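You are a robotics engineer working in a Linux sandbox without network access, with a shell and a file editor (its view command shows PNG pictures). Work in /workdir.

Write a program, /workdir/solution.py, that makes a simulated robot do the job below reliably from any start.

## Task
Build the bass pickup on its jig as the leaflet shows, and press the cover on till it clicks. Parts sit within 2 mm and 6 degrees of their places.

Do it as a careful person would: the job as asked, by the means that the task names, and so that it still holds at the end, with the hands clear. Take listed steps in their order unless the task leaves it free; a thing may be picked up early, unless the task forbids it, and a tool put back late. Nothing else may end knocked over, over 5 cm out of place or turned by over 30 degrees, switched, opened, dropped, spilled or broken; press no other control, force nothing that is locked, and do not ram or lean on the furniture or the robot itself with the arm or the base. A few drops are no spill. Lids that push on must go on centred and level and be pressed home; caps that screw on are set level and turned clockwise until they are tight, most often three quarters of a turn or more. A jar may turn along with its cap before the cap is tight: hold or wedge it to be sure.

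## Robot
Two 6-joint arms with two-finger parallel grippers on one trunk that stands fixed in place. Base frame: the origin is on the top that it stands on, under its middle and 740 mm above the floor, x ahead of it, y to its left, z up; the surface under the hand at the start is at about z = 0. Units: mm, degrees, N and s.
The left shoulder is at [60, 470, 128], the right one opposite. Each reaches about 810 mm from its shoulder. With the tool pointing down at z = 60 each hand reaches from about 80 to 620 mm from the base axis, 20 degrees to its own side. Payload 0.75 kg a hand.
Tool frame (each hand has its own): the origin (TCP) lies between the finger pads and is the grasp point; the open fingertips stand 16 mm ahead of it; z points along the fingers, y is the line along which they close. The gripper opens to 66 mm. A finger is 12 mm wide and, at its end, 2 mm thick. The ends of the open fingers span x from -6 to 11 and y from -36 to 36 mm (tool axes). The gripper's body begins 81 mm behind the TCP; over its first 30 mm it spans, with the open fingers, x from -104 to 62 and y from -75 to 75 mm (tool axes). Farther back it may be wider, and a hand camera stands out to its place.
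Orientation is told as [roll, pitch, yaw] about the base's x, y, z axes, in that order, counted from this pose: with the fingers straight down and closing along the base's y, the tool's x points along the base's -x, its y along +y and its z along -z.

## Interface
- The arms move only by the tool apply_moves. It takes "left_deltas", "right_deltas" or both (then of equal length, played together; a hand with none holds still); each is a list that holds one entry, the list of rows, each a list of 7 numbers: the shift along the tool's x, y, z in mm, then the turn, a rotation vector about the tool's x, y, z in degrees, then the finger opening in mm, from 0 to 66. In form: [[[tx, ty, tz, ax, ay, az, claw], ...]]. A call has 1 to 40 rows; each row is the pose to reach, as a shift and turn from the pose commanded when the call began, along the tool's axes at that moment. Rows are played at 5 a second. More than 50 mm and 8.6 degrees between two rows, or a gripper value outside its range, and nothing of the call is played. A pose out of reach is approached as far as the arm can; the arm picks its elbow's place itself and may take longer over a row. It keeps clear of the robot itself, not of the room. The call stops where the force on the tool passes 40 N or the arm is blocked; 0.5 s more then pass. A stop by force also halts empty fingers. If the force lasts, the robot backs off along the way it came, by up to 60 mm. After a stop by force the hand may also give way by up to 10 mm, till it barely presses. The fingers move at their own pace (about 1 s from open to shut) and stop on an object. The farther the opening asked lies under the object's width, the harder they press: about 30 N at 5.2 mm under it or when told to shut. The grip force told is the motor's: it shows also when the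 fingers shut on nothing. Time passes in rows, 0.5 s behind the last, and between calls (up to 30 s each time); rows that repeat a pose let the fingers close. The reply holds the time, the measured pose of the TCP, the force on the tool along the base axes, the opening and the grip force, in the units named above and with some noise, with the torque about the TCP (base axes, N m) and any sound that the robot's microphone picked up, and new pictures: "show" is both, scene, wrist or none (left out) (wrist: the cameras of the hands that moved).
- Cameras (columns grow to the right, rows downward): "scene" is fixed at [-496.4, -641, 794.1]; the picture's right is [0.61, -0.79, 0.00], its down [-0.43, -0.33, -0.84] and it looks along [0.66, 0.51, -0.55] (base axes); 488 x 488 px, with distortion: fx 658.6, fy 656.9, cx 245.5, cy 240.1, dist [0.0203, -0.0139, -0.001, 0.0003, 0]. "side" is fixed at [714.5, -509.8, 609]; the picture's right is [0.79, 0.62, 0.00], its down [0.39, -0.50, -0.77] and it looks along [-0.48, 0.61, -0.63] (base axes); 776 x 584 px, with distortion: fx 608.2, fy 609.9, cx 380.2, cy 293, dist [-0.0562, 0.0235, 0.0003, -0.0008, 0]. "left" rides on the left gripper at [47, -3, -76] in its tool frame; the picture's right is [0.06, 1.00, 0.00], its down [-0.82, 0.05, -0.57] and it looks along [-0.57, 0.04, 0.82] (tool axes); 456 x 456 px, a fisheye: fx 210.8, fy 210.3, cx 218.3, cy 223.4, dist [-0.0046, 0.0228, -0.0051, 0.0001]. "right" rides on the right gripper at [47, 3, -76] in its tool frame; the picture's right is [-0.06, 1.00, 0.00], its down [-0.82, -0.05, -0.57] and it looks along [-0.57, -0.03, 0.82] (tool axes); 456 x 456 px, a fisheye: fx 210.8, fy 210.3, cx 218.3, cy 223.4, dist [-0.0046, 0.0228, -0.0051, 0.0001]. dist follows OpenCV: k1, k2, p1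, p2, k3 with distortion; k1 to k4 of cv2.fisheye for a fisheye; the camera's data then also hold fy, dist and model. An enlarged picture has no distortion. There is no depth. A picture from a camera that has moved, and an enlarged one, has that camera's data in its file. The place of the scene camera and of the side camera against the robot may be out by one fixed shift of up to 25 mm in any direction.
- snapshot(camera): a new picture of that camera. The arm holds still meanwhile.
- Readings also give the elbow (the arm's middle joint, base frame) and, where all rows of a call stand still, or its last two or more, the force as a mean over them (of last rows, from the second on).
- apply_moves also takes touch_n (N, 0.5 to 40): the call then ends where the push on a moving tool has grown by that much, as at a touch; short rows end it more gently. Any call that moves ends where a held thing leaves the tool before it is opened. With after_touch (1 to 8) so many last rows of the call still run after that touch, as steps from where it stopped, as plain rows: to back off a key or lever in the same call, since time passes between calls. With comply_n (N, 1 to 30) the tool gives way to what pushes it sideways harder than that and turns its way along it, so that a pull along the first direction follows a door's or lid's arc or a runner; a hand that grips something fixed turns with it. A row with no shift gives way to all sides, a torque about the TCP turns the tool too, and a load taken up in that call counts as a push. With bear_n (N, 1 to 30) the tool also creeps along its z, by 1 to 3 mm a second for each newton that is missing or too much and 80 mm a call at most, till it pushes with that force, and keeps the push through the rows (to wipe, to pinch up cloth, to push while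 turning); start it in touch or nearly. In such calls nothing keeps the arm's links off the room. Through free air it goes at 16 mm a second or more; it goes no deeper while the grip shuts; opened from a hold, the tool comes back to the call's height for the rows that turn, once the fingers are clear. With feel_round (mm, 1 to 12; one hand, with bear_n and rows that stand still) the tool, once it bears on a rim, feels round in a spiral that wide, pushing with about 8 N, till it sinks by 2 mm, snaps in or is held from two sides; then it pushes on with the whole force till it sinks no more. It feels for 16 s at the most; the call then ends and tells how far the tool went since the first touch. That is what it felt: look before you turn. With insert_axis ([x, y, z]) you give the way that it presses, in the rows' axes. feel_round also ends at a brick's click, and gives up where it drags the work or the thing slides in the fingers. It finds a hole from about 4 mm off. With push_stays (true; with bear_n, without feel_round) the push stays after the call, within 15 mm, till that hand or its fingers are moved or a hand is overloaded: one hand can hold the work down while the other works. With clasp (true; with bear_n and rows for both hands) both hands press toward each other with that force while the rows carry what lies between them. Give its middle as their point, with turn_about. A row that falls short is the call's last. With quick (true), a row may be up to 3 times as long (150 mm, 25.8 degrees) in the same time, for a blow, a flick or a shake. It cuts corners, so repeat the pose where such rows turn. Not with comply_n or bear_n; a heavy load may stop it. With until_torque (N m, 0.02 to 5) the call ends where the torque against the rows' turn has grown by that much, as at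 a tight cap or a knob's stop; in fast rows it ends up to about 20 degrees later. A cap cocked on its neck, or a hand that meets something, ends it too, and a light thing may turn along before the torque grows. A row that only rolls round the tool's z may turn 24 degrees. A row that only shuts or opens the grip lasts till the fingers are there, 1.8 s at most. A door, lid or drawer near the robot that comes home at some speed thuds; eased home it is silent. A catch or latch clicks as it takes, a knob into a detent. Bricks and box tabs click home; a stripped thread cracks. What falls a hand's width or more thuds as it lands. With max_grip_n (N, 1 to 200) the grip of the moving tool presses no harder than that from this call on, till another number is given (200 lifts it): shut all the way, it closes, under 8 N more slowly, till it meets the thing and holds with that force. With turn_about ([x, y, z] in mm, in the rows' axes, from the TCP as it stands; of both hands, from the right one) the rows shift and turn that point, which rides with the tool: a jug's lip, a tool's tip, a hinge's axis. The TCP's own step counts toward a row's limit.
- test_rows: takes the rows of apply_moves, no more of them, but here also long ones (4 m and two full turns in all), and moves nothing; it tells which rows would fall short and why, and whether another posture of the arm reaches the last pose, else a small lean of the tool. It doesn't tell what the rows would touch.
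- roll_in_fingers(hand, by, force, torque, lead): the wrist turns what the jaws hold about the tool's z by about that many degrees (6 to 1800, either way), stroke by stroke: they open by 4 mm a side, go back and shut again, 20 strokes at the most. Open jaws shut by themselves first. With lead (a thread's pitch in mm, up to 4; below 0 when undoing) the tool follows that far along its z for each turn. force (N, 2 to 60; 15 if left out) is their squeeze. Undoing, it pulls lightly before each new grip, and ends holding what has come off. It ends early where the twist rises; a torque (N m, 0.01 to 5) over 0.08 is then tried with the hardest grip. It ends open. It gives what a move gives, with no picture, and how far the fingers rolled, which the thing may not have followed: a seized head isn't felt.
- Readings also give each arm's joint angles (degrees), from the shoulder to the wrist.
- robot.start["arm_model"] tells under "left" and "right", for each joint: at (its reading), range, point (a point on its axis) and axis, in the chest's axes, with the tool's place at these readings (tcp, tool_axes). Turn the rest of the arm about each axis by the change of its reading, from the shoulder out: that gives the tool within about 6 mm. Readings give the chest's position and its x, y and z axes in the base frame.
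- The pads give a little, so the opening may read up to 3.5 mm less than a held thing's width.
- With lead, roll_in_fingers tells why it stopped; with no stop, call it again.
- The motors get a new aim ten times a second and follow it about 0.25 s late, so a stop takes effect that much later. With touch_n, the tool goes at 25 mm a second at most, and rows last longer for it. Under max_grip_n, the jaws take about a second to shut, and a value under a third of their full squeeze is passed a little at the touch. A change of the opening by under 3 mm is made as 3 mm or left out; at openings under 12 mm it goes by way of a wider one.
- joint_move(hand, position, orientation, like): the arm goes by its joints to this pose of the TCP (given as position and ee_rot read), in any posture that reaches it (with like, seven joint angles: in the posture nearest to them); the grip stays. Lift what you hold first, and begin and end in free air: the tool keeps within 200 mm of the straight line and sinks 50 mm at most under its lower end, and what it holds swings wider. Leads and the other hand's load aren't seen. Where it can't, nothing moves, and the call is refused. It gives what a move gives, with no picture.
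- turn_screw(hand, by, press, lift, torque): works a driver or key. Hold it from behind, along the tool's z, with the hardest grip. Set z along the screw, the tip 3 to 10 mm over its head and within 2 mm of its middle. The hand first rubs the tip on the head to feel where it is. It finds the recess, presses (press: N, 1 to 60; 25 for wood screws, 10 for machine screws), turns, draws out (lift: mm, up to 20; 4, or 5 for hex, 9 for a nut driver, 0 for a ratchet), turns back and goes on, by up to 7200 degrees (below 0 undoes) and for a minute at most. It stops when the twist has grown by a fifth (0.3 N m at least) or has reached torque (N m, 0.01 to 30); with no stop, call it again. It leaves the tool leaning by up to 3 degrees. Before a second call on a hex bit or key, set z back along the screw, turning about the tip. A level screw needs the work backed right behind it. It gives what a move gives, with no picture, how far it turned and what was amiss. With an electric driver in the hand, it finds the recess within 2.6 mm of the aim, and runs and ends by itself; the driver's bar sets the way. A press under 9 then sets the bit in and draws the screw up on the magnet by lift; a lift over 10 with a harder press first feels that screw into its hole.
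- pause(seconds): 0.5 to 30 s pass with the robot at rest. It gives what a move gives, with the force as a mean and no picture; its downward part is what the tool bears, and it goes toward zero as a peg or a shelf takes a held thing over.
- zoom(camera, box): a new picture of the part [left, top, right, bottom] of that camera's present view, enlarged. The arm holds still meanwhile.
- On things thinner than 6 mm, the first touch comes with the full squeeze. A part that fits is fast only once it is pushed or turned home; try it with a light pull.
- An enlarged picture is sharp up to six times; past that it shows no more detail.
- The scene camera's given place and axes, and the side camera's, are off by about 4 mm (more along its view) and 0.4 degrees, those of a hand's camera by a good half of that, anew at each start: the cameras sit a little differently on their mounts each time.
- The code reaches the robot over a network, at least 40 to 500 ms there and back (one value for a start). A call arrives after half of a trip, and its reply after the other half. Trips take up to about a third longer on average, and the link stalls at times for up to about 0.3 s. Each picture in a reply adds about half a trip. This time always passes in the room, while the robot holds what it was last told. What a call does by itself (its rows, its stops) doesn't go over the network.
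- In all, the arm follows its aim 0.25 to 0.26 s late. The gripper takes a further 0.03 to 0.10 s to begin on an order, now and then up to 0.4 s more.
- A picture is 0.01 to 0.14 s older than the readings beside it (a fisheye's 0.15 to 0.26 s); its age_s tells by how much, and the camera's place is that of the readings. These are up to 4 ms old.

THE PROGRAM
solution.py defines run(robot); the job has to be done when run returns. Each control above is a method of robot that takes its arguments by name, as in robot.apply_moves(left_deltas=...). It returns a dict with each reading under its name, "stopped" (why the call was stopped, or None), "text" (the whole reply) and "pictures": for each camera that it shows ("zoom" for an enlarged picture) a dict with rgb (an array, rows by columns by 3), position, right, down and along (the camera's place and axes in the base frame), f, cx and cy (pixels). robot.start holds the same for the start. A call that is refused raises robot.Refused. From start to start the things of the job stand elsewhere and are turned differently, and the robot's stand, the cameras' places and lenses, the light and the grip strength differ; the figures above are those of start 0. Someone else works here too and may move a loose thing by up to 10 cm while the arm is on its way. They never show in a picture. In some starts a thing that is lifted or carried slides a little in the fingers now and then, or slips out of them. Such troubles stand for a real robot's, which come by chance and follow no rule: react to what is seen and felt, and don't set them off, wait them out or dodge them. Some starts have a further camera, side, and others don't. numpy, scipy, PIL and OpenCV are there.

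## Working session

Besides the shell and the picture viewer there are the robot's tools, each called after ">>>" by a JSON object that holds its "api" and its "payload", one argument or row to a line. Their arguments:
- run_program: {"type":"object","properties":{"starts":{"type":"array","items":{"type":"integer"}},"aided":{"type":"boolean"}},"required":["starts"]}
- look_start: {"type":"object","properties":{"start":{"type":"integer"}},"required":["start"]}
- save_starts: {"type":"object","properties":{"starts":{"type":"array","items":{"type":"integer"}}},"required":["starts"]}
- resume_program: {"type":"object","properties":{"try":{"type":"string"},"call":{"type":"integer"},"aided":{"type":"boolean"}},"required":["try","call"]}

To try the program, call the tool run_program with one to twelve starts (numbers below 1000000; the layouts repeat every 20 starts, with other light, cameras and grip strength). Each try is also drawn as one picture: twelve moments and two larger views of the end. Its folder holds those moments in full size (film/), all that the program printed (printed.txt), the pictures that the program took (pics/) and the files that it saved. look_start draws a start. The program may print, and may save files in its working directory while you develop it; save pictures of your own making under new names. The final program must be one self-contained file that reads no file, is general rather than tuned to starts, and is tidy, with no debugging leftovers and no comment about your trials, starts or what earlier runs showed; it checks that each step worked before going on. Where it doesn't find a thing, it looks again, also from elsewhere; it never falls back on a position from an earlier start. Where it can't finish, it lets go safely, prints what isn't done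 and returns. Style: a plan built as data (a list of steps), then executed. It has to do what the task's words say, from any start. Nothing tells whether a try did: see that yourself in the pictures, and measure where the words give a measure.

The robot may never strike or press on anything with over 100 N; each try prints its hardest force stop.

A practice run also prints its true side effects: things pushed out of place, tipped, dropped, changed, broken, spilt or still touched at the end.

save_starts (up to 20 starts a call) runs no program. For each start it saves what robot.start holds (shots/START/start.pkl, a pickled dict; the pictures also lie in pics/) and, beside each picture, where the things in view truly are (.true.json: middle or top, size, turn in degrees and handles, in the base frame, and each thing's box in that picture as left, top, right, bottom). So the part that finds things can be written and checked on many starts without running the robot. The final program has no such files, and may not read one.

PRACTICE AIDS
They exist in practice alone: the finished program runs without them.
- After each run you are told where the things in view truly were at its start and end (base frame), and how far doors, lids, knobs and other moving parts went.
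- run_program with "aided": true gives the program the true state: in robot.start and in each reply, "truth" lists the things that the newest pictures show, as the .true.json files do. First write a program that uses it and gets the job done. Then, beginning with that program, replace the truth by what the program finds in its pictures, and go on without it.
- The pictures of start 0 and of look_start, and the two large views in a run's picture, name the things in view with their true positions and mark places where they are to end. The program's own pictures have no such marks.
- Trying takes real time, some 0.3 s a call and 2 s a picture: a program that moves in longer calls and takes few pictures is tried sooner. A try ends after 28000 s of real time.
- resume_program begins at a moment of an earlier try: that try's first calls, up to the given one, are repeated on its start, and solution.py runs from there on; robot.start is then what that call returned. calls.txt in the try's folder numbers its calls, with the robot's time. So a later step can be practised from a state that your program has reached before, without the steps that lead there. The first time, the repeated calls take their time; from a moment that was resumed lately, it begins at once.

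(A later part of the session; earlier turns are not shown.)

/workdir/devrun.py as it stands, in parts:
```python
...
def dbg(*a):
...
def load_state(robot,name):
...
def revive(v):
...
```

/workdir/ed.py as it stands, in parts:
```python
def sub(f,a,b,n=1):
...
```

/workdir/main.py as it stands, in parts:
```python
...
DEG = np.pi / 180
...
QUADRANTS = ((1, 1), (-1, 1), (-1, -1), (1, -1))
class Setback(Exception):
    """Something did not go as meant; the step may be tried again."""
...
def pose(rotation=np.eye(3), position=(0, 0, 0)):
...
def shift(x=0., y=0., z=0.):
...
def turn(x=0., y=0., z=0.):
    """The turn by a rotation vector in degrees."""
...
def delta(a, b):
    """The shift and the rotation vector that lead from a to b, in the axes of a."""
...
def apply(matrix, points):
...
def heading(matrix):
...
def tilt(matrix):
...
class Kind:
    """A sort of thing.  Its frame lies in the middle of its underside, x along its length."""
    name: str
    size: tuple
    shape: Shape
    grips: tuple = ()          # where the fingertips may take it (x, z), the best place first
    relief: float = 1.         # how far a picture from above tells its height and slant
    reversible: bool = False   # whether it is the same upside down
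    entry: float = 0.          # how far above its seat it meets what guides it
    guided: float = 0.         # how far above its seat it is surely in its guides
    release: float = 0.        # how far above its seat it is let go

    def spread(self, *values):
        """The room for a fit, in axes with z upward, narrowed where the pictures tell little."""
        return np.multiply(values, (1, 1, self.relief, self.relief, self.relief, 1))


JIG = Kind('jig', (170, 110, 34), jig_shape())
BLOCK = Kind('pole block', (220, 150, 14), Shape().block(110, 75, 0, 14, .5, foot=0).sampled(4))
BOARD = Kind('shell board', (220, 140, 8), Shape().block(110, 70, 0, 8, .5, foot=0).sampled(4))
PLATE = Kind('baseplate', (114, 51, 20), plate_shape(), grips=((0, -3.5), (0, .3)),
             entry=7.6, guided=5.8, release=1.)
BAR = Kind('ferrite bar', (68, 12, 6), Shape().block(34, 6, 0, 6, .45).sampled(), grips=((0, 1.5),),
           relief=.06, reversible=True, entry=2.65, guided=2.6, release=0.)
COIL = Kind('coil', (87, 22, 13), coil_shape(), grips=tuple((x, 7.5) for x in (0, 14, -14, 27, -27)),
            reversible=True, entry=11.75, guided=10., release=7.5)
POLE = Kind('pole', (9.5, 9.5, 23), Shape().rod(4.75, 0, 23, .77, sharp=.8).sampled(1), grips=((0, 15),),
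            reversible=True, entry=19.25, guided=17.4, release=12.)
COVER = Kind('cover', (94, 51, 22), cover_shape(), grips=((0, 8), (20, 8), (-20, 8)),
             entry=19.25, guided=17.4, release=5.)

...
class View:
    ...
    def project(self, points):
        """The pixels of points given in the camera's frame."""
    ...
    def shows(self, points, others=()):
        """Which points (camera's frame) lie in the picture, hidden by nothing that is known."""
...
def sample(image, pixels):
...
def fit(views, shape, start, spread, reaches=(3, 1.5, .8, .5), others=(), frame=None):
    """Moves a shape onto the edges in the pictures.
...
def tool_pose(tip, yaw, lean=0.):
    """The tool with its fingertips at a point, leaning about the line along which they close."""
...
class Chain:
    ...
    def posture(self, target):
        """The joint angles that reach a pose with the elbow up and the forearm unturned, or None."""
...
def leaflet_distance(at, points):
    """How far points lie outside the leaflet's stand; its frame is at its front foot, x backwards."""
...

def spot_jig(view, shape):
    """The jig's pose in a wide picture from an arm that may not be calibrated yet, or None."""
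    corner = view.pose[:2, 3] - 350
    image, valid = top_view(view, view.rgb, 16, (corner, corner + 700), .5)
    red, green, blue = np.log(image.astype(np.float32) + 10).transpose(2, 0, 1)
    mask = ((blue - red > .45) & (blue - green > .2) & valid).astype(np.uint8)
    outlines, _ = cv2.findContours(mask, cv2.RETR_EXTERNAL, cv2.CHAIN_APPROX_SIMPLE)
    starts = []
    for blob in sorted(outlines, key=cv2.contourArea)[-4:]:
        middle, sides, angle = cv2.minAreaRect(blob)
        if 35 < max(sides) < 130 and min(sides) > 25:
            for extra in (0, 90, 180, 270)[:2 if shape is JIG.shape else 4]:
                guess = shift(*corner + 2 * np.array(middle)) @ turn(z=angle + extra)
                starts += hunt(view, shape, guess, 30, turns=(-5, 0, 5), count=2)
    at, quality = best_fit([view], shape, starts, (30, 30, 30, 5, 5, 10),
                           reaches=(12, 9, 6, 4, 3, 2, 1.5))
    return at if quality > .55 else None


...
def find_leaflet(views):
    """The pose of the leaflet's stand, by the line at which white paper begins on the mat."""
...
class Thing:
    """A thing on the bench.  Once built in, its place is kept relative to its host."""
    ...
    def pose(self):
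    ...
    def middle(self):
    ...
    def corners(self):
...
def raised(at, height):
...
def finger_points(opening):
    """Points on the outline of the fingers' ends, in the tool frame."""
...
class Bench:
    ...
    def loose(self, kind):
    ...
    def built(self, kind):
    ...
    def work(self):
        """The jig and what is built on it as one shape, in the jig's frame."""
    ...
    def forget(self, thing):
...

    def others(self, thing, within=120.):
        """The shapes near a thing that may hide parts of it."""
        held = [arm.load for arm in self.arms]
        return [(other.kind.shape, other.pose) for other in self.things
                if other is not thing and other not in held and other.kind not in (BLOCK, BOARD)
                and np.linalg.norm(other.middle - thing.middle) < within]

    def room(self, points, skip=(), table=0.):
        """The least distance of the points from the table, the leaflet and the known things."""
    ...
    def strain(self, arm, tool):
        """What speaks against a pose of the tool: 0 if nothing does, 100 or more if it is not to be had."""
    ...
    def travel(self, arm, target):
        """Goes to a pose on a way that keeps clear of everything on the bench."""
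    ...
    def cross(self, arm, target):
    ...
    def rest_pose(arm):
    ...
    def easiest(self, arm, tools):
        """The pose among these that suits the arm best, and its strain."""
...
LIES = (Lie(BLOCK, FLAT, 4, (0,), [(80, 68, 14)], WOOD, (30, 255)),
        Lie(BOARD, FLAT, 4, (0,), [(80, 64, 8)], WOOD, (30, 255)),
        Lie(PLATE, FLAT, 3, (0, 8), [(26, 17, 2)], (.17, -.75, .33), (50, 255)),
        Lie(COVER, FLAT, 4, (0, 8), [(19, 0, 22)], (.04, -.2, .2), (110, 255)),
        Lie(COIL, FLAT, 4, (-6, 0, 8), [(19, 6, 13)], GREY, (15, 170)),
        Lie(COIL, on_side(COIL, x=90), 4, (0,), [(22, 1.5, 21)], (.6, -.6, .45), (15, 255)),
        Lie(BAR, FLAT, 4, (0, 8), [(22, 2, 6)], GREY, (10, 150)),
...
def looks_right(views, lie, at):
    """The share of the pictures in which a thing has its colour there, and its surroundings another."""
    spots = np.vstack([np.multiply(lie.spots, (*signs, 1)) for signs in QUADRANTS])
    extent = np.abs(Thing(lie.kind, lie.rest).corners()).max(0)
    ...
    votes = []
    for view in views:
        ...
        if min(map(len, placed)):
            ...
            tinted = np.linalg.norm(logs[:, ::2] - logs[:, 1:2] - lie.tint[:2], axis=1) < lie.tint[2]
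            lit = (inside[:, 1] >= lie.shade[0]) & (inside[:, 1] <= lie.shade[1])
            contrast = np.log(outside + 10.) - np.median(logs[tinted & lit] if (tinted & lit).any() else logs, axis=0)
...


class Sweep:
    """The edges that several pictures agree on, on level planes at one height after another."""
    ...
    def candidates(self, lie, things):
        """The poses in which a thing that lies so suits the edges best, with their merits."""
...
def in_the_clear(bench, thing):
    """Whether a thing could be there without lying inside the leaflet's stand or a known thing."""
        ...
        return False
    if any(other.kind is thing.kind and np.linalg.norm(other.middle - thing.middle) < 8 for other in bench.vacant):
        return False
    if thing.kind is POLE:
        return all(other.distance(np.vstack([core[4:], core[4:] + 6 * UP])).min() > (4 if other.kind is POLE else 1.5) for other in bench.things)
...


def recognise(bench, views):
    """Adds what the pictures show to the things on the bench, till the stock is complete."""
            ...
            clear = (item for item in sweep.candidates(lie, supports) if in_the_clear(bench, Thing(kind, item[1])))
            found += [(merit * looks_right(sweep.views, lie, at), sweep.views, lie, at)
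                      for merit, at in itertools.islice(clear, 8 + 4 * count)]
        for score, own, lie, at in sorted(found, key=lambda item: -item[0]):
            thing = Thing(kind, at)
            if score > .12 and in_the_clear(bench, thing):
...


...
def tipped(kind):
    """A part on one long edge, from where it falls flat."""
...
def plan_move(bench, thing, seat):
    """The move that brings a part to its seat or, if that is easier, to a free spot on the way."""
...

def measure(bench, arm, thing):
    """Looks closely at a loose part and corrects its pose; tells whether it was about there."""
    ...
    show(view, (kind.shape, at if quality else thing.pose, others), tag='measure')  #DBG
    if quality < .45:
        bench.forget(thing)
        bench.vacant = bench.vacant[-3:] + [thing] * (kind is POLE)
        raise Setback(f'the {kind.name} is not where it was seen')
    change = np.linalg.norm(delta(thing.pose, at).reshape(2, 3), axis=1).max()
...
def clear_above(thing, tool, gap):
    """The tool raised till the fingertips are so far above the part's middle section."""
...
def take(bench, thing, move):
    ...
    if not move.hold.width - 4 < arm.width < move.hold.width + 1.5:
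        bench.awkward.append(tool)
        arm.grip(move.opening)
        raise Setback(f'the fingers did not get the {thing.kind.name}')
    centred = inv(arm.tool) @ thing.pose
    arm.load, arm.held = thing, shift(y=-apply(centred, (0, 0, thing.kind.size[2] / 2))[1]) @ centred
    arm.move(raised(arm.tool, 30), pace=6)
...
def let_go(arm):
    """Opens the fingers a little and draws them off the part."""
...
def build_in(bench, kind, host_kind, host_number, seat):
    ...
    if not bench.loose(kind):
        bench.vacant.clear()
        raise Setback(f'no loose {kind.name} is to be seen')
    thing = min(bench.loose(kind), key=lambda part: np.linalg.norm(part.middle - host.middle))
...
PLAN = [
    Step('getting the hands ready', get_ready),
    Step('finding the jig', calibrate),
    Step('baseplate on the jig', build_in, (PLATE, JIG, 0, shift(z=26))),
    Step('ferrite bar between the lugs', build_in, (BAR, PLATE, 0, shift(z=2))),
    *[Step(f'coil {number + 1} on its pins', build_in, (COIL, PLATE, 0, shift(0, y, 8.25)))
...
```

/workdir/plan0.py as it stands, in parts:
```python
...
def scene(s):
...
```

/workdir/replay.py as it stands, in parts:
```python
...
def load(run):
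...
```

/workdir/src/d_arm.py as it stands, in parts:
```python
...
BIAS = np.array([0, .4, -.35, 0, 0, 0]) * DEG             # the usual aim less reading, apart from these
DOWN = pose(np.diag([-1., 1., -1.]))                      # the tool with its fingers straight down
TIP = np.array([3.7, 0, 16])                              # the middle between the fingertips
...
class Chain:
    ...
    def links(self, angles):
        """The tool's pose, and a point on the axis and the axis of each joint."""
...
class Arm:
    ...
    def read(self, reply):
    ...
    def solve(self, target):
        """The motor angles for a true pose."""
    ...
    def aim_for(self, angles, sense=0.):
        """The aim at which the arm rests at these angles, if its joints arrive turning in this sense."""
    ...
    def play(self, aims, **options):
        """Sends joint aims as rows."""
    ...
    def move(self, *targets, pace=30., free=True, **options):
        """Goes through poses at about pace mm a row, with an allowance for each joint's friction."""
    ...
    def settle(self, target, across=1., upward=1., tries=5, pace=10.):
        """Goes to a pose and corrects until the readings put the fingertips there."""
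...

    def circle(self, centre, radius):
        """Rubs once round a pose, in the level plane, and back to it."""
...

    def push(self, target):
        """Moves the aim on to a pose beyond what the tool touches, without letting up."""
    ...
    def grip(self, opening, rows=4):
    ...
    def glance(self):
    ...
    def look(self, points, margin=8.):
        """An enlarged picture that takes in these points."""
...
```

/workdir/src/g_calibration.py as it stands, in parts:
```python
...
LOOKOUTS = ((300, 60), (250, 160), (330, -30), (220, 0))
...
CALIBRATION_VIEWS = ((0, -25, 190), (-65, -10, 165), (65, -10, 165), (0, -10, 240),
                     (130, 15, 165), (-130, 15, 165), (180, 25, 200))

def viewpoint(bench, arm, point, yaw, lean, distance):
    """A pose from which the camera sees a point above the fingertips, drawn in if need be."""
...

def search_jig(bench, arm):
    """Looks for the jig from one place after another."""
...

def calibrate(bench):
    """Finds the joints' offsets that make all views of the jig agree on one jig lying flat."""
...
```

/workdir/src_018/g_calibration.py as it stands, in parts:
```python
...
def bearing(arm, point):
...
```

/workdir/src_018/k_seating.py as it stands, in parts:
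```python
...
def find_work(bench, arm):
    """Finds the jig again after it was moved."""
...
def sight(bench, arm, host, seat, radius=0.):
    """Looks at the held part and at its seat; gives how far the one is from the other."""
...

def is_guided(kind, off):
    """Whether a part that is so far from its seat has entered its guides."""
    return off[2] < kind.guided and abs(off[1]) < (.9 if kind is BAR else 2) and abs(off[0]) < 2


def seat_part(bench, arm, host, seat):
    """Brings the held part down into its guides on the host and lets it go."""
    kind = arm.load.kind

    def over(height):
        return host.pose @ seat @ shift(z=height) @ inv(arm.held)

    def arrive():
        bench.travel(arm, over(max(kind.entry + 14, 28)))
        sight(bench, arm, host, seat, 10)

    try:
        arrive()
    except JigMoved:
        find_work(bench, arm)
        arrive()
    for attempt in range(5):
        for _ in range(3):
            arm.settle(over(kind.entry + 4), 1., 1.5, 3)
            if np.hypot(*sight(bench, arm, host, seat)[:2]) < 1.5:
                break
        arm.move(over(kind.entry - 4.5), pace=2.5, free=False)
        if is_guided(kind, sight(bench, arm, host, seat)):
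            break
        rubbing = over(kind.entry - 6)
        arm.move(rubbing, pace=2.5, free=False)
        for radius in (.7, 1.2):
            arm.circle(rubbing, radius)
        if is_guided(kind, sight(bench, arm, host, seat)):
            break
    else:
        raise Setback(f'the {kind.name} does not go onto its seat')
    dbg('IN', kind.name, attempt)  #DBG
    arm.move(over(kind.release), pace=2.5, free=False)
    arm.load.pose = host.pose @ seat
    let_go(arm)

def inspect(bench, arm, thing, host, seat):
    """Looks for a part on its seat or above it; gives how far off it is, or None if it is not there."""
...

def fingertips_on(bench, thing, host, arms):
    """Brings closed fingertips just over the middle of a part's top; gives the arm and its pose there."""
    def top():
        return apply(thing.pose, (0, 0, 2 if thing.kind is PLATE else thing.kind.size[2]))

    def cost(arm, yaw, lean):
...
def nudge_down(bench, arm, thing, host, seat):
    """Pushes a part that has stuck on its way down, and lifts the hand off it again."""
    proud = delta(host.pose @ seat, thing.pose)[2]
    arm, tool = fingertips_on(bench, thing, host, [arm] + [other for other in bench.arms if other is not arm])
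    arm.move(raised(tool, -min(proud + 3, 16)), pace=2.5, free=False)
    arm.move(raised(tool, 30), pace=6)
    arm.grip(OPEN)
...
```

View /workdir/v/an16.png

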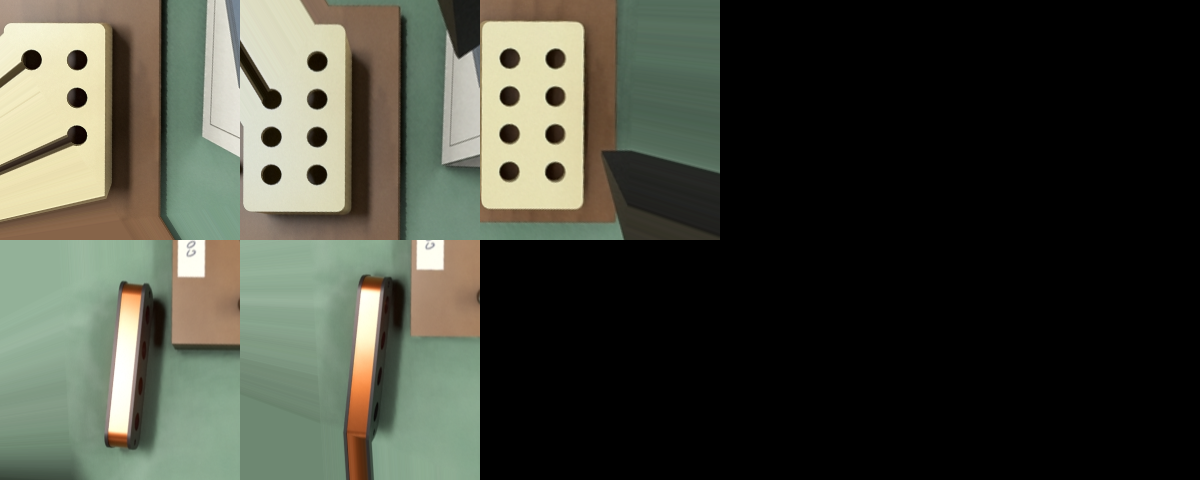

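```bash
cd /workdir && ls runs/*/s*_survey.pkl runs/016*/state.pkl 2>/dev/null | tr '\n' ' '; cat > an17.py <<'E'
import sys,glob,re
from devrun import *
from main import *
class Rb: start={}
for d in sys.argv[1:]:
    b,ex=load_state(Rb(),sorted(glob.glob(d+'/s*_survey.pkl'))[0]);views=[revive(v) for v in ex[0]]
    lie=[l for l in LIES if l.kind is COIL][1]
    sup=[t for t in b.things if t.kind in(BLOCK,BOARD)]
    b.things=[t for t in b.things if t.kind not in (COIL,POLE,BAR)]
    for arm in b.arms:
        own=[v for v in views if v.arm==arm.hand];sw=Sweep(own)
        c=[it for it in sw.candidates(lie,sup) if in_the_clear(b,Thing(COIL,it[1]))][:6]
        for merit,at in c:
            s=looks_right(own,lie,at)
            if s*merit<.1 and merit<.5: continue
            spots=np.vstack([np.multiply(lie.spots,(*sg,1)) for sg in QUADRANTS]);cols=[]
            for v in own:
                p=apply(inv(v.pose)@at@inv(lie.rest),spots);p=p[v.shows(p)]
                if len(p): cols+=[sample(v.rgb,v.project(p)[None])[0][k] for k in (0,-1)]
            print(d[5:],Thing(COIL,at).middle.round(),'%.2f %.2f'%(merit,s),' '.join('%d,%d,%d'%tuple(c) for c in cols[:10]))
E
python an17.py runs/020_start22 runs/020_start26 runs/018_start25 runs/020_start30 runs/020_start31
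```

```text
runs/016_start0/state.pkl runs/016_start12/state.pkl runs/016_start2/state.pkl runs/016_start3/state.pkl runs/016_start5/state.pkl runs/016_start6/state.pkl runs/016_start8/state.pkl runs/016_start9/state.pkl runs/017_start3/s0097_survey.pkl runs/017_start3/s0197_survey.pkl runs/017_start3/s0298_survey.pkl runs/017_start3/s0384_survey.pkl runs/017_start3/s0455_survey.pkl runs/017_start5/s0101_survey.pkl runs/018_start20/s0101_survey.pkl runs/018_start20/s0373_survey.pkl runs/018_start23/s0097_survey.pkl runs/018_start23/s0327_survey.pkl runs/018_start23/s0499_survey.pkl runs/018_start23/s0552_survey.pkl runs/018_start23/s0622_survey.pkl runs/018_start25/s0101_survey.pkl runs/018_start25/s0235_survey.pkl runs/018_start28/s0101_survey.pkl runs/020_start22/s0105_survey.pkl runs/020_start26/s0109_survey.pkl runs/020_start29/s0109_survey.pkl runs/020_start30/s0108_survey.pkl runs/020_start31/s0109_survey.pkl runs/020_start32/s0184_survey.pkl runs/020_start48/s0109_survey.pkl 020_start22 [326. 232.  19.] 0.67 0.64 92,68,49 95,70,50 41,28,15 42,30,16 46,33,20 46,33,20 98,71,51 101,75,53 109,78,54 116,83,57
020_start22 [226. 130.  11.] 0.54 0.00 50,62,54 15,24,31 46,58,49 16,26,34 117,149,128 118,149,129 120,151,131 119,150,129
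020_start22 [339. 231.  19.] 0.53 0.00 71,91,76 74,95,80 117,94,78 116,94,76 97,82,72 97,82,72 48,37,29 106,89,78 121,92,69 126,97,73
020_start22 [286.  79.  11.] 0.52 0.00 49,63,55 49,63,55 110,138,120 113,143,123 121,154,132 126,160,137 28,43,55 47,61,52
020_start22 [149. 224.  19.] 0.51 0.00 144,119,99 133,110,93 132,100,74 119,93,70
020_start22 [104. -78.  11.] 0.64 0.00 52,48,39 59,67,56 53,64,54 59,71,59
020_start22 [105. -85.  11.] 0.63 0.00 47,43,35 59,67,55 51,62,52 57,69,57
020_start22 [ 92. -79.  11.] 0.63 0.25 255,255,246 255,255,242 203,109,53 199,105,52
020_start22 [ 111. -179.   11.] 0.60 0.00 114,140,117 112,138,115 112,138,114 107,132,110 122,150,126 117,145,120
020_start22 [ 107. -102.   11.] 0.59 0.00 47,43,35 57,64,53 53,61,52 56,67,56 15,13,6 25,29,20
020_start22 [ 111. -167.   11.] 0.59 0.00 116,141,118 111,135,113 111,135,114 111,134,113 121,148,123 116,139,116
020_start26 [422. 243.  19.] 0.68 0.50 73,92,72 85,105,82 56,38,21 57,39,20 50,34,18 57,40,22 78,94,74 85,104,82
020_start26 [331.  66.  11.] 0.55 0.00 24,40,57 39,52,48 80,101,80 110,140,109 127,157,123 129,159,127 57,71,56 66,85,66 49,77,112 27,44,62
020_start26 [336.  56.  11.] 0.55 0.00 76,96,77 107,134,107 125,157,125 131,163,129 56,72,57 66,83,64 46,71,108 25,44,64
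020_start26 [221. 236.  19.] 0.53 0.04 114,88,62 93,71,47 122,122,130 246,245,214 254,248,205 255,250,208 115,85,54 97,74,45 118,90,58 108,81,53
020_start26 [232. 242.  19.] 0.48 0.36 113,86,29 241,199,84 142,118,92 134,113,90 121,90,61 111,83,55 141,111,49 163,131,53
020_start26 [453. -94.  11.] 0.64 1.00 132,67,29 126,62,26 104,50,20 100,49,19 96,47,18 94,46,18
020_start26 [463. -91.  11.] 0.55 0.00 5,6,4 8,10,6 15,19,11 23,30,20 19,23,14 53,64,52
020_start26 [ 212. -162.   25.] 0.53 0.00 17,20,12 90,107,87 253,245,203 210,207,183 130,127,114 233,225,195 92,111,88 92,108,88
020_start26 [469. -89.  11.] 0.52 0.00 64,79,62 70,86,69 77,96,76 78,97,77 59,69,56 65,80,63
020_start26 [ 209. -169.   11.] 0.51 0.00 72,78,59 75,63,42 65,78,62 95,115,92 58,49,31 101,78,53 61,52,34 132,102,73 88,107,85 92,110,88
018_start25 [289.  75.  11.] 0.60 0.00 54,61,54 72,82,72 116,137,119 125,147,125 17,21,17 30,37,30
018_start25 [423. 215.  19.] 0.52 0.70 97,115,97 100,118,96 50,32,19 23,23,18 32,35,30 37,45,36 134,95,70 140,100,72 93,63,43 100,70,47
018_start25 [ 373. -262.   11.] 0.68 0.88 154,73,34 150,71,33 192,99,50 122,56,24 249,144,80 250,150,86 173,85,40 173,84,38
018_start25 [ 204. -146.   11.] 0.61 0.30 59,45,29 61,44,26 134,151,126 133,148,123 125,141,115 124,140,115 57,44,28 126,96,78 98,69,44 98,69,44
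018_start25 [ 424. -152.   25.] 0.58 0.17 128,92,68 141,101,76 154,110,81 157,113,83
018_start25 [ 367. -252.   11.] 0.58 0.00 15,17,13 18,20,15 36,41,32 39,45,35 12,7,3 30,34,25 109,125,104 107,123,102 88,98,83 104,117,98
018_start25 [ 373. -251.   11.] 0.58 0.00 17,17,13 16,18,12 90,98,86 5,6,3 17,22,14 16,7,2 104,120,100 105,122,101 63,68,56 92,103,86
018_start25 [ 205. -182.   11.] 0.50 0.08 126,144,118 120,137,112 124,141,115 114,131,106 58,40,23 113,84,62
020_start30 [380.  80.  11.] 0.55 0.00 107,134,107 122,150,123 107,134,111 111,138,112 11,16,16 16,19,12
020_start30 [181. 230.  19.] 0.54 0.00 156,125,92 151,118,90 168,166,162 225,221,203 255,255,249 253,255,240 135,100,68 124,93,65
020_start30 [382. 265.  11.] 0.52 0.31 87,68,48 100,77,56 50,35,20 58,41,24 46,33,22 54,40,25 97,72,48 129,95,66
020_start30 [ 154. -166.   11.] 0.62 0.00 120,158,136 115,152,129 111,145,124 111,144,124 113,147,128 110,144,123
020_start30 [ 373. -167.   25.] 0.61 0.20 119,92,65 131,103,73 35,17,8 19,7,2 143,116,87 157,128,95 143,116,88 150,123,92 55,23,6 52,39,26
020_start30 [ 167. -174.   25.] 0.58 0.00 170,182,195 243,253,253 177,189,199 204,216,227 200,212,223 146,158,171 123,160,138 123,160,138
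020_start30 [ 336. -160.   25.] 0.52 0.38 23,15,7 90,76,59 42,18,7 42,18,7 29,21,14 110,98,83 64,50,36 123,101,77
020_start31 [ 422. -166.   25.] 0.62 0.00 142,115,97 152,122,102 101,126,109 103,128,111 97,120,105 100,123,107 144,111,90 146,114,90 115,142,125 115,142,125
020_start31 [ 205. -169.   25.] 0.55 0.00 146,147,159 230,230,229 63,76,65 92,113,98 219,216,209 189,187,188 240,238,232 163,162,163 124,147,131 119,141,125
020_start31 [ 205. -155.   25.] 0.54 0.00 254,254,245 223,223,226 114,137,122 118,138,125 237,233,219 237,233,217 150,111,83 148,109,81 118,143,126 112,136,119
020_start31 [ 364. -160.   25.] 0.51 0.15 125,93,70 127,95,71 46,33,24 61,43,30 33,23,17 45,30,19 146,114,92 146,115,92 133,101,76 136,101,76
020_start31 [ 412. -168.   25.] 0.51 0.25 108,79,59 108,79,59 30,18,13 51,36,22 126,97,79 134,107,87 123,96,76 127,99,79 58,36,26 56,40,26
```

```bash
cd /workdir && for k in baseplate ferrite coil cover pole; do echo -n "$k: "; cat runs/01[89]*/dbg.txt runs/020_start{26,29,30,31,32,33,48}/dbg.txt | grep "measure $k" | sed 's/ferrite bar/bar/' | awk '{print $5}' | sort -n | tr '\n' ' '; echo; done; for k in baseplate ferrite coil cover pole; do echo -n "CHECK $k: "; cat runs/01[89]*/dbg.txt runs/020*/dbg.txt | grep "CHECK $k" | sed 's/ferrite bar/bar/' | awk '{print $5}' | sort -n | tr '\n' ' '; echo; done; grep -h SETBACK runs/01[89]*/dbg.txt runs/020*/dbg.txt | cut -d' ' -f3- | sed 's/[0-9]//g' | sort | uniq -c | sort -rn
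```

```text
baseplate: 0.72 0.75 0.76 0.78 0.78 0.8 0.8 0.8 0.81 0.83 0.83 
ferrite: 0.71 0.73 0.73 0.73 0.74 0.75 0.76 0.77 0.78 0.79 0.8 0.8 0.8 0.82 0.85 0.88 
coil: 0.77 0.79 0.83 0.83 0.83 0.84 0.85 0.85 0.85 0.87 0.87 0.87 0.88 0.88 0.89 0.9 0.9 0.9 0.91 0.92 0.92 0.92 0.92 0.93 0.93 0.93 0.94 0.94 0.94 0.94 
cover: 0.78 0.81 0.89 0.91 0.94 0.94 
pole: 0.24 0.25 0.31 0.5 0.6 0.6 0.61 0.61 0.62 0.62 0.62 0.63 0.63 0.64 0.64 0.64 0.64 0.64 0.65 0.65 0.66 0.66 0.67 0.67 0.68 0.68 0.69 0.7 0.7 0.7 0.7 0.7 0.71 0.72 0.72 0.72 0.72 0.72 0.73 0.73 0.73 0.74 0.74 0.74 0.74 0.74 0.74 0.74 0.75 0.75 0.75 0.75 0.75 0.75 0.75 0.76 0.76 0.76 0.76 0.77 0.77 0.77 0.77 0.77 0.77 0.77 0.77 0.77 0.78 0.78 0.78 0.78 0.78 0.79 0.79 0.8 0.8 0.8 0.8 0.81 0.82 0.82 0.84 0.84 0.86 0.87 0.87 
CHECK baseplate: 0.74 0.75 0.75 0.76 0.77 0.77 0.78 0.79 0.8 0.8 0.8 
CHECK ferrite: 0.71 0.72 0.72 0.75 0.77 0.77 0.82 0.84 0.85 0.85 0.86 
CHECK coil: 0.79 0.81 0.81 0.83 0.83 0.85 0.85 0.86 0.87 0.87 0.87 0.87 0.87 0.87 0.87 0.87 0.87 0.87 0.88 0.88 0.88 0.88 0.89 0.89 0.89 0.89 0.89 0.89 0.89 0.9 0.9 
CHECK cover: 0.92 0.93 0.94 0.96 0.97 0.97 
CHECK pole: 0.6 0.64 0.65 0.68 0.69 0.69 0.7 0.7 0.7 0.7 0.71 0.71 0.71 0.71 0.71 0.72 0.72 0.72 0.72 0.72 0.73 0.73 0.73 0.73 0.73 0.73 0.73 0.73 0.74 0.74 0.74 0.74 0.74 0.74 0.74 0.74 0.74 0.74 0.75 0.75 0.75 0.75 0.75 0.75 0.76 0.76 0.76 0.76 0.76 0.76 0.76 0.76 0.76 0.76 0.77 0.77 0.77 0.77 0.77 0.77 0.78 0.79 0.79 0.79 0.79 0.79 0.8 0.81 0.81 
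     18 SETBACK taking the hands clear the right arm has no free way
     17 SETBACK pole  in coil  the right arm has no free way
      6 SETBACK taking the hands clear the right arm was stopped: stopped in row  (right hand): the arm was blocked (arm near the robot's body); the commanded pose is now the measured one
      6 SETBACK finding the jig the right arm has no free way
      6 SETBACK coil  on its pins the fingers did not get the coil
      4 SETBACK pole  in coil  the fingers did not get the pole
      3 SETBACK pole  in coil  the pole is not where it was seen
      3 SETBACK coil  on its pins the coil does not lie on its seat
      2 SETBACK pole  in coil  row  steps farther than a row can; nothing moved
      2 SETBACK finding the jig the jig was seen from too few sides
      1 SETBACK pole  in coil  the right arm was stopped: stopped in row  (right hand): the force on the tool passed its limit at  N (the readings are from after the stop) (hand on the robot's body); the commanded pose is now the measured one
      1 SETBACK ferrite bar between the lugs the ferrite bar does not go onto its seat
      1 SETBACK coil  on its pins the right arm was stopped: stopped in row  (right hand): the held thing left the tool; the commanded pose is now the measured one
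      1 SETBACK baseplate on the jig the baseplate does not go onto its seat
```

```bash
cd /workdir && grep -n -B6 -A3 "did not get the pole" runs/020_start48/dbg.txt | grep -v -E "  work|  host" | cut -c1-190; grep -h "CHECK coil" runs/01[89]*/dbg.txt runs/020*/dbg.txt | cut -c1-100
```

```text
412-[492 892s] CHECK pole 0.74 [-0.17 -0.03  0.76 -0.03 -0.72  0.  ]
413-[492 892s] DONE pole 3 in coil 2
414-[492 892s] PLAN pole right cost 94.49 final False tool [  0.   0. -15.   0.  45.   0.] open 19.5 from [ 227.   -312.      4.75] to [180. -90.   0.]
415-[495 914s] measure pole 0.71 [-0.4   0.13  1.68 -1.    0.05  0.  ]
416-[503 926s] at grasp [-2.07  0.4  -2.38 -0.3  -0.22 -0.11]
417-[503 926s] closed 19.8 [-2.07  0.4  -2.38 -0.3  -0.22 -0.11]
418:[504 928s] SETBACK pole 4 in coil 2 the fingers did not get the pole
419-[505 931s] PLAN pole right cost 94.84 final False tool [  0.   0. -15.   0.  90.   0.] open 19.5 from [ 227.33 -310.32    4.36] to [ 108.5  -150.      4.75]
420-[507 946s] measure pole 0.75 [-0.01  0.98  1.39  0.05  0.06  0.  ]
421-[512 953s] at grasp [-0.1   0.19  0.62  0.02  0.1   0.07]
[183 398s] CHECK coil 0.87 [ 0.01  0.11 -0.05  0.57  0.07  0.02]
[207 442s] CHECK coil 0.89 [ 0.51  0.11 -0.21  0.4  -0.38  0.01]
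[163 358s] CHECK coil 0.88 [-0.1  -0.44  0.03  1.   -0.   -0.  ]
[199 433s] CHECK coil 0.87 [ 0.07  0.09 -0.28  0.95  0.21  0.02]
[173 385s] CHECK coil 0.88 [ 0.46  0.1   0.08  0.46 -0.02 -0.06]
[255 579s] CHECK coil 0.9 [-0.34 -0.33 -0.36  0.14  0.64  0.01]
[172 341s] CHECK coil 0.89 [-0.3  -0.28  0.01  0.55  0.17 -0.06]
[199 389s] CHECK coil 0.87 [-0.15 -0.14 -0.36  0.56 -0.3   0.03]
[171 381s] CHECK coil 0.83 [ 0.41 -0.31  2.63 -1.33 -3.72  0.12]
[180 396s] CHECK coil 0.85 [ 0.4  -0.3   2.64 -1.12 -3.72  0.1 ]
[190 413s] CHECK coil 0.85 [ 0.38 -0.31  2.59 -0.84 -3.73  0.02]
[215 456s] CHECK coil 0.89 [ 0.22 -0.05  2.49 -0.77 -4.12  0.02]
[225 473s] CHECK coil 0.87 [ 0.4   0.08 -0.46 -0.65 -0.12 -0.03]
[182 370s] CHECK coil 0.89 [-0.29 -0.22 -0.22  0.42  0.32 -0.  ]
[225 457s] CHECK coil 0.89 [ 0.25  0.05 -0.44  0.08 -0.07 -0.2 ]
[250 501s] CHECK coil 0.81 [ 0.3   0.13 -0.26  0.91 -0.09 -0.02]
[271 536s] CHECK coil 0.83 [ 0.04  0.16 -0.48  0.    0.26  0.16]
[184 417s] CHECK coil 0.86 [ 0.18 -0.   -0.49 -0.3  -0.4   0.12]
[226 506s] CHECK coil 0.88 [ 0.47  0.2  -0.32 -0.5  -0.12  0.23]
[176 386s] CHECK coil 0.87 [ 0.17  0.22 -0.54 -0.1  -0.14  0.06]
[197 426s] CHECK coil 0.89 [-0.09  0.38 -0.17 -0.34 -0.03  0.03]
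[323 660s] CHECK coil 0.81 [ 0.25 -0.31 -0.59  0.66 -0.07  0.03]
[351 713s] CHECK coil 0.79 [ 0.    0.02 -0.12  0.44  0.51 -0.2 ]
[190 373s] CHECK coil 0.89 [ 0.3  -0.21  2.8   0.2  -3.85  0.27]
[198 387s] CHECK coil 0.87 [-0.04 -0.08  3.11 -2.94 -3.31  0.13]
[206 401s] CHECK coil 0.87 [ 0.5   0.56  2.36  1.54 -4.03  0.11]
[228 432s] CHECK coil 0.87 [ 0.27 -0.28  2.85 -2.02 -3.45  0.14]
[236 446s] CHECK coil 0.87 [ 0.57  0.49  2.5   2.33 -3.92  0.04]
[244 459s] CHECK coil 0.87 [ 0.5   0.57  2.37  1.79 -4.02  0.1 ]
[268 493s] CHECK coil 0.88 [-0.43  0.02 -0.18  0.12  0.23  0.21]
[291 532s] CHECK coil 0.9 [ 0.3   0.19 -0.19 -0.28 -0.24 -0.19]
```

```bash
cd /workdir && cp -r src src_020 && python - <<'E'
from ed import sub
# --- calibration
sub('e_', '''def spot_jig(view, shape):
    """The jig's pose in a wide picture from an arm that may not be calibrated yet, or None."""''',
'''def spot_jig(view, shape, leaflet):
    """The jig's pose in a wide picture from an arm that may not be calibrated yet, or None."""''')
sub('e_', '''        if 35 < max(sides) < 130 and min(sides) > 25:
            for extra in (0, 90, 180, 270)[:2 if shape is JIG.shape else 4]:
                guess = shift(*corner + 2 * np.array(middle)) @ turn(z=angle + extra)
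''','''        place = shift(*corner + 2 * np.array(middle))
        printed = leaflet is not None and leaflet_distance(leaflet, place[None, :3, 3])[0] < 0
        if 35 < max(sides) < 130 and min(sides) > 25 and not printed:
            for extra in (0, 90, 180, 270)[:2 if shape is JIG.shape else 4]:
                guess = place @ turn(z=angle + extra)
''')
sub('e_', '''    return at if quality > .55 else None
''','''    return at if quality > .55 and tilt(at) < 15 else None
''')
sub('g_', '''                     (130, 15, 165), (-130, 15, 165), (180, 25, 200))''','''                     (130, 15, 165), (-130, 15, 165))''')
s=open('src/g_calibration.py').read()
a=s.index('def search_jig');b=s.index('def calibrate')
s=s[:a]+'''def see_jig(bench, arm, tool, shape):
    """Goes to a viewpoint; gives the jig's pose as seen from there, or None."""
    bench.travel(arm, tool)
    bench.glances.append(arm.glance())
    if bench.jig is None:
        bench.leaflet = find_leaflet(bench.glances)
    at = spot_jig(bench.glances[-1], shape, bench.leaflet)
    dbg('spot', None if at is None else (at[:3, 3].round(), round(tilt(at))), bench.leaflet is not None and bench.leaflet[:2, 3])  #DBG
    if at is None:
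        return None
    at, quality = fit([arm.look(Thing(JIG, at).corners(), 0)], shape, at, (10, 10, 10, 3, 3, 3))
    dbg('see', quality, at[:3, 3], tilt(at))  #DBG
    return at if quality > .55 else None


def search_jig(bench, arm):
    """Looks for the jig from one place after another."""
    known, shape = ([], JIG.shape) if bench.jig is None else ([bench.jig.pose[:2, 3]], bench.work())
    for place in known + list(LOOKOUTS):
        point = np.r_[place, 0]
        at = see_jig(bench, arm, viewpoint(bench, arm, point, bearing(arm, point), -15, 290), shape)
        if at is not None:
            return at
    raise Setback('the jig is nowhere to be seen')


def sight_jig(bench, arm):
    """The arm's angles and the jig's pose in the camera's frame, from several sides."""
    at, sightings = search_jig(bench, arm), []
    for yaw, lean, distance in CALIBRATION_VIEWS:
        middle = np.r_[at[:2, 3], 16]
        tool = viewpoint(bench, arm, middle, bearing(arm, middle) + yaw, lean, distance)
        seen = see_jig(bench, arm, tool, JIG.shape) if bench.strain(arm, tool) < 50 else None
        if seen is not None:
            at = seen
            sightings.append((arm, arm.angles, inv(arm.tool @ arm.mount) @ at))
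    return sightings


'''+s[b:]
open('src/g_calibration.py','w').write(s)
# --- survey
sub('h_', "[(22, 1.5, 21)], (.6, -.6, .45), (15, 255))","[(22, 1.5, 21)], (.58, -.6, .27), (15, 255))")
sub('h_', '''            lit = (inside[:, 1] >= lie.shade[0])''','''            tinted |= inside[:, 0] > 250  # a glint shows no colour
            lit = (inside[:, 1] >= lie.shade[0])''')
sub('h_', '''    if any(other.kind is thing.kind and np.linalg.norm(other.middle - thing.middle) < 8 for other in bench.vacant):
        return False
''','')
sub('h_', '''def recognise(bench, views):''','''def trust(bench, thing):
    """A factor that shrinks each time a closer look has found no such thing there."""
    return .4 ** sum(other.kind is thing.kind
                     and np.linalg.norm(other.middle - thing.middle) < 4 + thing.kind.size[0] / 3
                     for other in bench.vacant)


def recognise(bench, views):''')
sub('h_', '''            found += [(merit * looks_right(sweep.views, lie, at), sweep.views, lie, at)
                      for merit, at in itertools.islice(clear, 8 + 4 * count)]
        for score, own, lie, at in sorted(found, key=lambda item: -item[0]):
''','''            found += [(merit * looks_right(sweep.views, lie, at), sweep.views, lie, at)
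                      for merit, at in itertools.islice(clear, 8 + 4 * count)]
        for score, own, lie, at in sorted(found, key=lambda item: -item[0] * trust(bench, Thing(kind, item[3]))):
''')
sub('l_', '''        bench.vacant.clear()
''','')
sub('f_', '''    def others(self, thing''','''    def disown(self, thing):
        """Forgets a part that has turned out not to be there."""
        self.vacant.append(replace(thing))
        self.forget(thing)

    def others(self, thing''')
sub('j_', '''    if quality < .45:
        bench.forget(thing)
        bench.vacant = bench.vacant[-3:] + [thing] * (kind is POLE)
        raise''','''    if quality < (.45 if kind is POLE else .58) or not is_supported(bench, Thing(kind, at)):
        bench.disown(thing)
        raise''')
sub('j_', '''def measure(bench, arm, thing):''','''def is_supported(bench, thing):
    """Whether a part could be resting there: low over the table, or else on the work."""
    on_work = np.linalg.norm((thing.middle - bench.jig.middle)[:2]) < 110
    return -6 < thing.corners()[:, 2].min() < (60 if on_work else 23)


def measure(bench, arm, thing):''')
sub('j_', '''        bench.awkward.append(tool)
        arm.grip(move.opening)
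''','''        bench.awkward.append(tool)
        if arm.width < 2.5:
            bench.disown(thing)
        arm.grip(move.opening)
''')
# --- rubbing
sub('d_', '''DOWN = pose(''','''GIVE = 1 / np.array([200, 250, 350, 100, 100, 20])        # how softly each joint yields to a torque
DOWN = pose(''')
s=open('src/d_arm.py').read()
a=s.index('    def circle(self');b=s.index('    def push(self')
s=s[:a]+'''    def rub(self, centre, depth):
        """Rubs round a pose in two level circles, pressing straight down as if to go so much deeper."""
        middle = self.solve(centre)
        tool, points, axes = self.chain.links(middle)
        levers = np.cross(axes, apply(tool, TIP) - points)[:, 2]
        pressure = -depth * GIVE * levers / (GIVE @ levers ** 2)
        spiral = np.repeat([.7, 1.3], 13) * np.exp(np.arange(26) * 30j * DEG)
        path = [*np.linspace(self.angles, middle, 4), *(self.solve(shift(z.real, z.imag) @ centre) for z in spiral)]
        path += [middle] * 2
        self.play([self.aim_for(after, (after - before) / (.02 * DEG)) + pressure * min(row / 3, 1)
                   for row, (before, after) in enumerate(zip(path, path[1:]), 1)])

'''+s[b:]
open('src/d_arm.py','w').write(s)
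s=open('src/k_seating.py').read()
a=s.index('def is_guided');b=s.index('def inspect')
s=s[:a]+'''def is_guided(kind, off):
    """Whether a part that is so far from its seat has entered its guides."""
    return off[2] < kind.guided and (np.abs(off[:2]) < ((2, .9) if kind is BAR else 3.5)).all()


def over(arm, host, seat, height):
    """The tool's pose that holds the part so high above its seat."""
    return host.pose @ seat @ shift(z=height) @ inv(arm.held)


def enter_guides(bench, arm, host, seat):
    """Lines the held part up, lowers it, and rubs it round if it lands on a rim; tells whether it is in."""
    kind = arm.load.kind
    for _ in range(3):
        arm.settle(over(arm, host, seat, kind.entry + 4), 1., 1.5, 3)
        if np.hypot(*sight(bench, arm, host, seat)[:2]) < 1.5:
            break
    arm.move(over(arm, host, seat, kind.entry - 4.5), pace=2.5, free=False)
    off, aside = sight(bench, arm, host, seat), np.zeros(2)
    for depth in (6, 8, 10):
        if is_guided(kind, off):
            break
        arm.rub(over(arm, host, seat @ shift(*aside), kind.entry), depth)
        off = sight(bench, arm, host, seat)
        aside -= .7 * off[:2].clip(-2, 2)
    return is_guided(kind, off)


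def seat_part(bench, arm, host, seat):
    """Brings the held part down into its guides on the host and lets it go."""
    kind = arm.load.kind

    def arrive():
        bench.travel(arm, over(arm, host, seat, max(kind.entry + 14, 28)))
        sight(bench, arm, host, seat, 10)

    try:
        arrive()
    except JigMoved:
        find_work(bench, arm)
        arrive()
    if not any(enter_guides(bench, arm, host, seat) for _ in range(4)):
        raise Setback(f'the {kind.name} does not go onto its seat')
    dbg('IN', kind.name)  #DBG
    fingers = finger_points(arm.width + 4)
    for height in np.arange(kind.release, kind.guided - 2, .5):
        if bench.room(apply(over(arm, host, seat, height), fingers), [arm.load]) > 1:
            break
    dbg('release', height)  #DBG
    arm.move(over(arm, host, seat, height), pace=2.5, free=False)
    arm.load.pose = host.pose @ seat
    let_go(arm)


'''+s[b:]
s=s.replace('''def fingertips_on(bench, thing, host, arms):
    """Brings closed fingertips just over the middle of a part's top; gives the arm and its pose there."""
    def top():
        return apply(thing.pose, (0, 0, 2 if thing.kind is PLATE else thing.kind.size[2]))
''','''def fingertips_on(bench, thing, host, arms, along=0.):
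    """Brings closed fingertips just over a place on a part's top; gives the arm and its pose there."""
    def top():
        return apply(thing.pose, (along, 0, 2 if thing.kind is PLATE else thing.kind.size[2]))
''')
s=s.replace('''    """Pushes a part that has stuck on its way down, and lifts the hand off it again."""
    proud = delta(host.pose @ seat, thing.pose)[2]
    arm, tool = fingertips_on(bench, thing, host, [arm] + [other for other in bench.arms if other is not arm])
    arm.move(raised(tool, -min(proud + 3, 16)), pace=2.5, free=False)
''','''    """Pushes on the higher end of a part that has stuck on its way down, and lifts the hand off it again."""
    off = delta(host.pose @ seat, thing.pose)
    along = -np.sign(off[4]) * thing.kind.lever * (abs(off[4]) > 1.5)
    proud = off[2] - along * off[4] * DEG
    arms = sorted(bench.arms, key=lambda other: other is not arm)
    arm, tool = fingertips_on(bench, thing, host, arms, along)
    arm.move(raised(tool, -min(proud + 4, 16)), pace=2.5, free=False)
''')
open('src/k_seating.py','w').write(s)
sub('b_', '''    release: float = 0.        # how far above its seat it is let go
''','''    release: float = 0.        # how far above its seat it is let go, if the fingers have room
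    lever: float = 0.          # how far from its middle a fingertip may push on it
''')
sub('b_','entry=7.6, guided=5.8, release=1.)','entry=7.6, guided=5.8, release=1., lever=26.)')
sub('b_','guided=2.6, release=0.)','guided=2.6, release=0., lever=26.)')
sub('b_','guided=10., release=7.5)','guided=10., release=.5, lever=36.)')
sub('b_','guided=17.4, release=5.)','guided=17.4, release=5., lever=39.)')
E
python build.py && cat plan0.py plan5.py; python det4.py runs/020_start22 runs/020_start26 runs/018_start25
```

```text
import sys,json,glob,pickle,time
from devrun import *
from main import *
class Rb: pass
def scene(s):
    T={}
    for f in glob.glob(f'shots/{s}/pics/*.true.json'):
        for t in json.load(open(f))['things']: T[(t['name'],tuple(t['centre']))]=t
    r=Rb();r.start=pickle.load(open(f'shots/{s}/start.pkl','rb'));b=Bench(r)
    K={'brass baseplate':PLATE,'ferrite bar':BAR,'copper coil':COIL,'steel pole':POLE,'pickup cover':COVER,'pole block':BLOCK,'shell board':BOARD,'pickup jig':JIG}
    for t in T.values():
        if 'leaflet' in t['name']: b.leaflet=shift(*t['centre'][:2])@turn(z=t['yaw']+90)@shift(-96.5);continue
        k=K[t['name']];at=shift(*t['centre'][:2],t['foot_top_z'][0])@turn(z=t['yaw']+(90 if k in(BLOCK,BOARD) else 0))
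        if t['tilt']>45: at=shift(z=-at[2,3]*(at[2,3]<1))@at@(on_side(k,y=90) if k is POLE else on_side(k,x=90))
        elif t['tilt']>0: at=shift(*t['centre'])@turn(z=t['yaw'])@turn(y=t['tilt'])@shift(z=-k.size[2]/2)
        b.things.append(Thing(k,at))
        if k is JIG: b.jig=b.things[-1]
    return b
if __name__=='__main__':
  for s in map(int,sys.argv[1:]):
    b=scene(s);log=[];M.dbg=lambda *a:log.append(a);out='%d jig %s %.0f:'%(s,b.jig.pose[:2,3],heading(b.jig.pose));t0=time.time()
    for st in PLAN[2:-1]:
        k,hk,n,seat=st.arguments;host=b.built(hk)[n]
        th=min(b.loose(k),key=lambda p:np.linalg.norm(p.middle-host.middle))
        out+=' '+k.name[:4]
        for i in range(4):
            try: m=plan_move(b,th,host.pose@seat)
            except Setback as e: out+=' FAIL%s'%th.middle;b.things.append(th);break
            d=delta(DOWN,m.hold.tool@shift(*TIP))
            out+=':%s%.0f'%(m.hold.arm.hand[0].upper(),m.cost)+('/%.0f'%d[4] if abs(d[4])>1 else '')+('x%.0f'%d[0] if abs(d[0])>1 else '')+('o%.0f'%(m.opening-m.hold.width) if m.opening-m.hold.width<10 else '')
            if m.final: break
            th.pose=m.goal@inv(tipped(k)) if 20<tilt(m.goal)<70 else m.goal;out+='->%s'%th.pose[:2,3].round().astype(int)
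        th.host,th.seat,th.place=host,seat,seat
    print(out,'%.0fs'%(time.time()-t0),flush=True)
from plan0 import *
M.dbg=lambda *a:print('   ',*a)
def setpose(arm,t): arm.angles=arm.solve(t)
def why(b,arm,q):
    tool=arm.chain.forward(q);P=apply(tool,BODY)
    return 'fold %.0f trunk %.0f room %.0f tip %s'%(3*fold_left(q),np.hypot(*P[:,:2].T).min()-40,b.room(P),apply(tool,TIP).round())
for s in map(int,sys.argv[1:]):
    b=scene(s);b.things=[];mid=np.r_[b.jig.pose[:2,3],16]
    for arm in b.arms:
        arm.move=lambda *t,arm=arm,**k:setpose(arm,t[-1])
        setpose(arm,b.rest_pose(arm));out=[]
        for yaw,lean,d in CALIBRATION_VIEWS:
            t=viewpoint(b,arm,mid,bearing(arm,mid)+yaw,lean,d);c=b.strain(arm,t);out.append(round(c))
            if c<=50:
                try: b.cross(arm,t)
                except Setback as e: print(e,yaw,why(b,arm,arm.solve(t)),b.swept_room(arm,[t,b.lifted(arm,t,110)]))
        b.park(arm);print(s,arm.hand,mid,out)
020_start22: | block .46 (0.27) | baseplate .39 (0.19) | cover .69 | coil .64 .63 (0.30) | bar .56 (0.19) | pole .60 .59 .57 .56 .51 .50 .47 .42 (0.17) 27s
020_start26: | board .70 (0.35) | baseplate .48 (0.21) | cover .70 | coil .64 .57 (0.13) | bar .65 (0.15) | pole .50 .50 .48 .44 .43 .42 .39 .38 (0.14) 28s
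018_start25: | block .66 (0.40) | board .57 (0.37) | baseplate .39 (0.13) | cover .62 | coil .68 .56 (0.40) | bar .53 (0.20) | pole .56 .56 .54 .52 .51 .36 .36 .29 (0.18) 24s
```

```bash
cd /workdir && cat > plan6.py <<'E'
from plan0 import *
def setpose(arm,t): arm.angles=arm.solve(t)
def play(s,seed):
    rng=np.random.default_rng(seed);b=scene(s);notes=[]
    M.dbg=lambda *a:(notes.append('%s:%s%.0f/%d'%(ctx[0],a[1][0],a[2],a[3])) if a[0]=='cross' and a[2]<8 else 0)
    for arm in b.arms:
        arm.move=lambda *t,arm=arm,**k:setpose(arm,t[-1]);setpose(arm,b.rest_pose(arm));arm.offsets=rng.normal(0,1*DEG,6)*(seed>0)
    if seed:
        for th in b.things:
            if th.kind in (POLE,COIL,BAR,COVER,PLATE) and th.corners()[:,2].min()<1:
                for _ in range(20):
                    old=th.pose;th.pose=shift(*rng.uniform(-70,70,2))@shift(*th.middle)@turn(z=rng.uniform(-180,180))@shift(*-th.middle)@old
                    if b.room(th.corners()+(0,0,1),[th],-50)>12 and np.hypot(*th.middle[:2])>110: break
                    th.pose=old
    ctx=['']
    def go(arm,t,what):
        ctx[0]=what+str(apply(t,TIP).round().astype(int)[:2])
        try: b.travel(arm,t)
        except Setback as e: notes.append('REFUSED '+ctx[0]+str(e)[4:24]);setpose(arm,t) if arm.chain.posture(t) is not None else 0
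    for st in PLAN[2:-1]:
        k,hk,n,seat=st.arguments;host=b.built(hk)[n]
        th=min(b.loose(k),key=lambda p:np.linalg.norm(p.middle-host.middle))
        for i in range(4):
            try: m=plan_move(b,th,host.pose@seat)
            except Setback as e: notes.append('NOPLAN %s %s %.0f'%(k.name,th.middle,tilt(th.pose)));b.things.append(th);break
            arm=m.hold.arm;th.pose=m.start;tool=th.pose@m.hold.tool
            t=clear_above(th,tool,24)
            if t[2,2]>-.8: t,_=b.easiest(arm,[tool_pose(apply(t,TIP),heading(t@turn(z=90))-90,lean) for lean in (-5,-20,-30)])
            go(arm,t,k.name[:4]+'-look');go(arm,clear_above(th,tool,7),k.name[:4]+'-over');setpose(arm,raised(tool,30))
            arm.load,arm.held,arm.width=th,inv(m.hold.tool),m.hold.width
            go(arm,raised(m.goal@m.hold.tool,max(k.entry+14,28) if m.final else 25),k.name[:4]+'-carry')
            arm.load=None;setpose(arm,raised(m.goal@m.hold.tool,35+k.release*m.final))
            if m.final: break
            th.pose=m.goal@inv(tipped(k)) if 20<tilt(m.goal)<70 else m.goal
        else: notes.append('LOOP '+k.name)
        th.host,th.seat,th.place=host,seat,seat
    for arm in b.arms: go(arm,b.rest_pose(arm),'park')
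    print(s,seed,*notes,flush=True)
for s in map(int,sys.argv[2:]): play(s,int(sys.argv[1]))
E
export OMP_NUM_THREADS=1; (time python plan6.py 0 0 1 2 3 4 5 6 7 8 9 > v/p6a.txt) 2>&1 | grep real & python plan6.py 0 10 11 12 13 14 15 16 17 18 19 > v/p6b.txt; wait; cat v/p6a.txt v/p6b.txt
```

```text
real	2m2.851s
0 0
1 0
2 0
3 0
4 0
5 0
6 0
7 0
8 0
9 0
10 0
11 0
12 0
13 0
14 0
15 0
16 0
17 0
18 0
19 0
```

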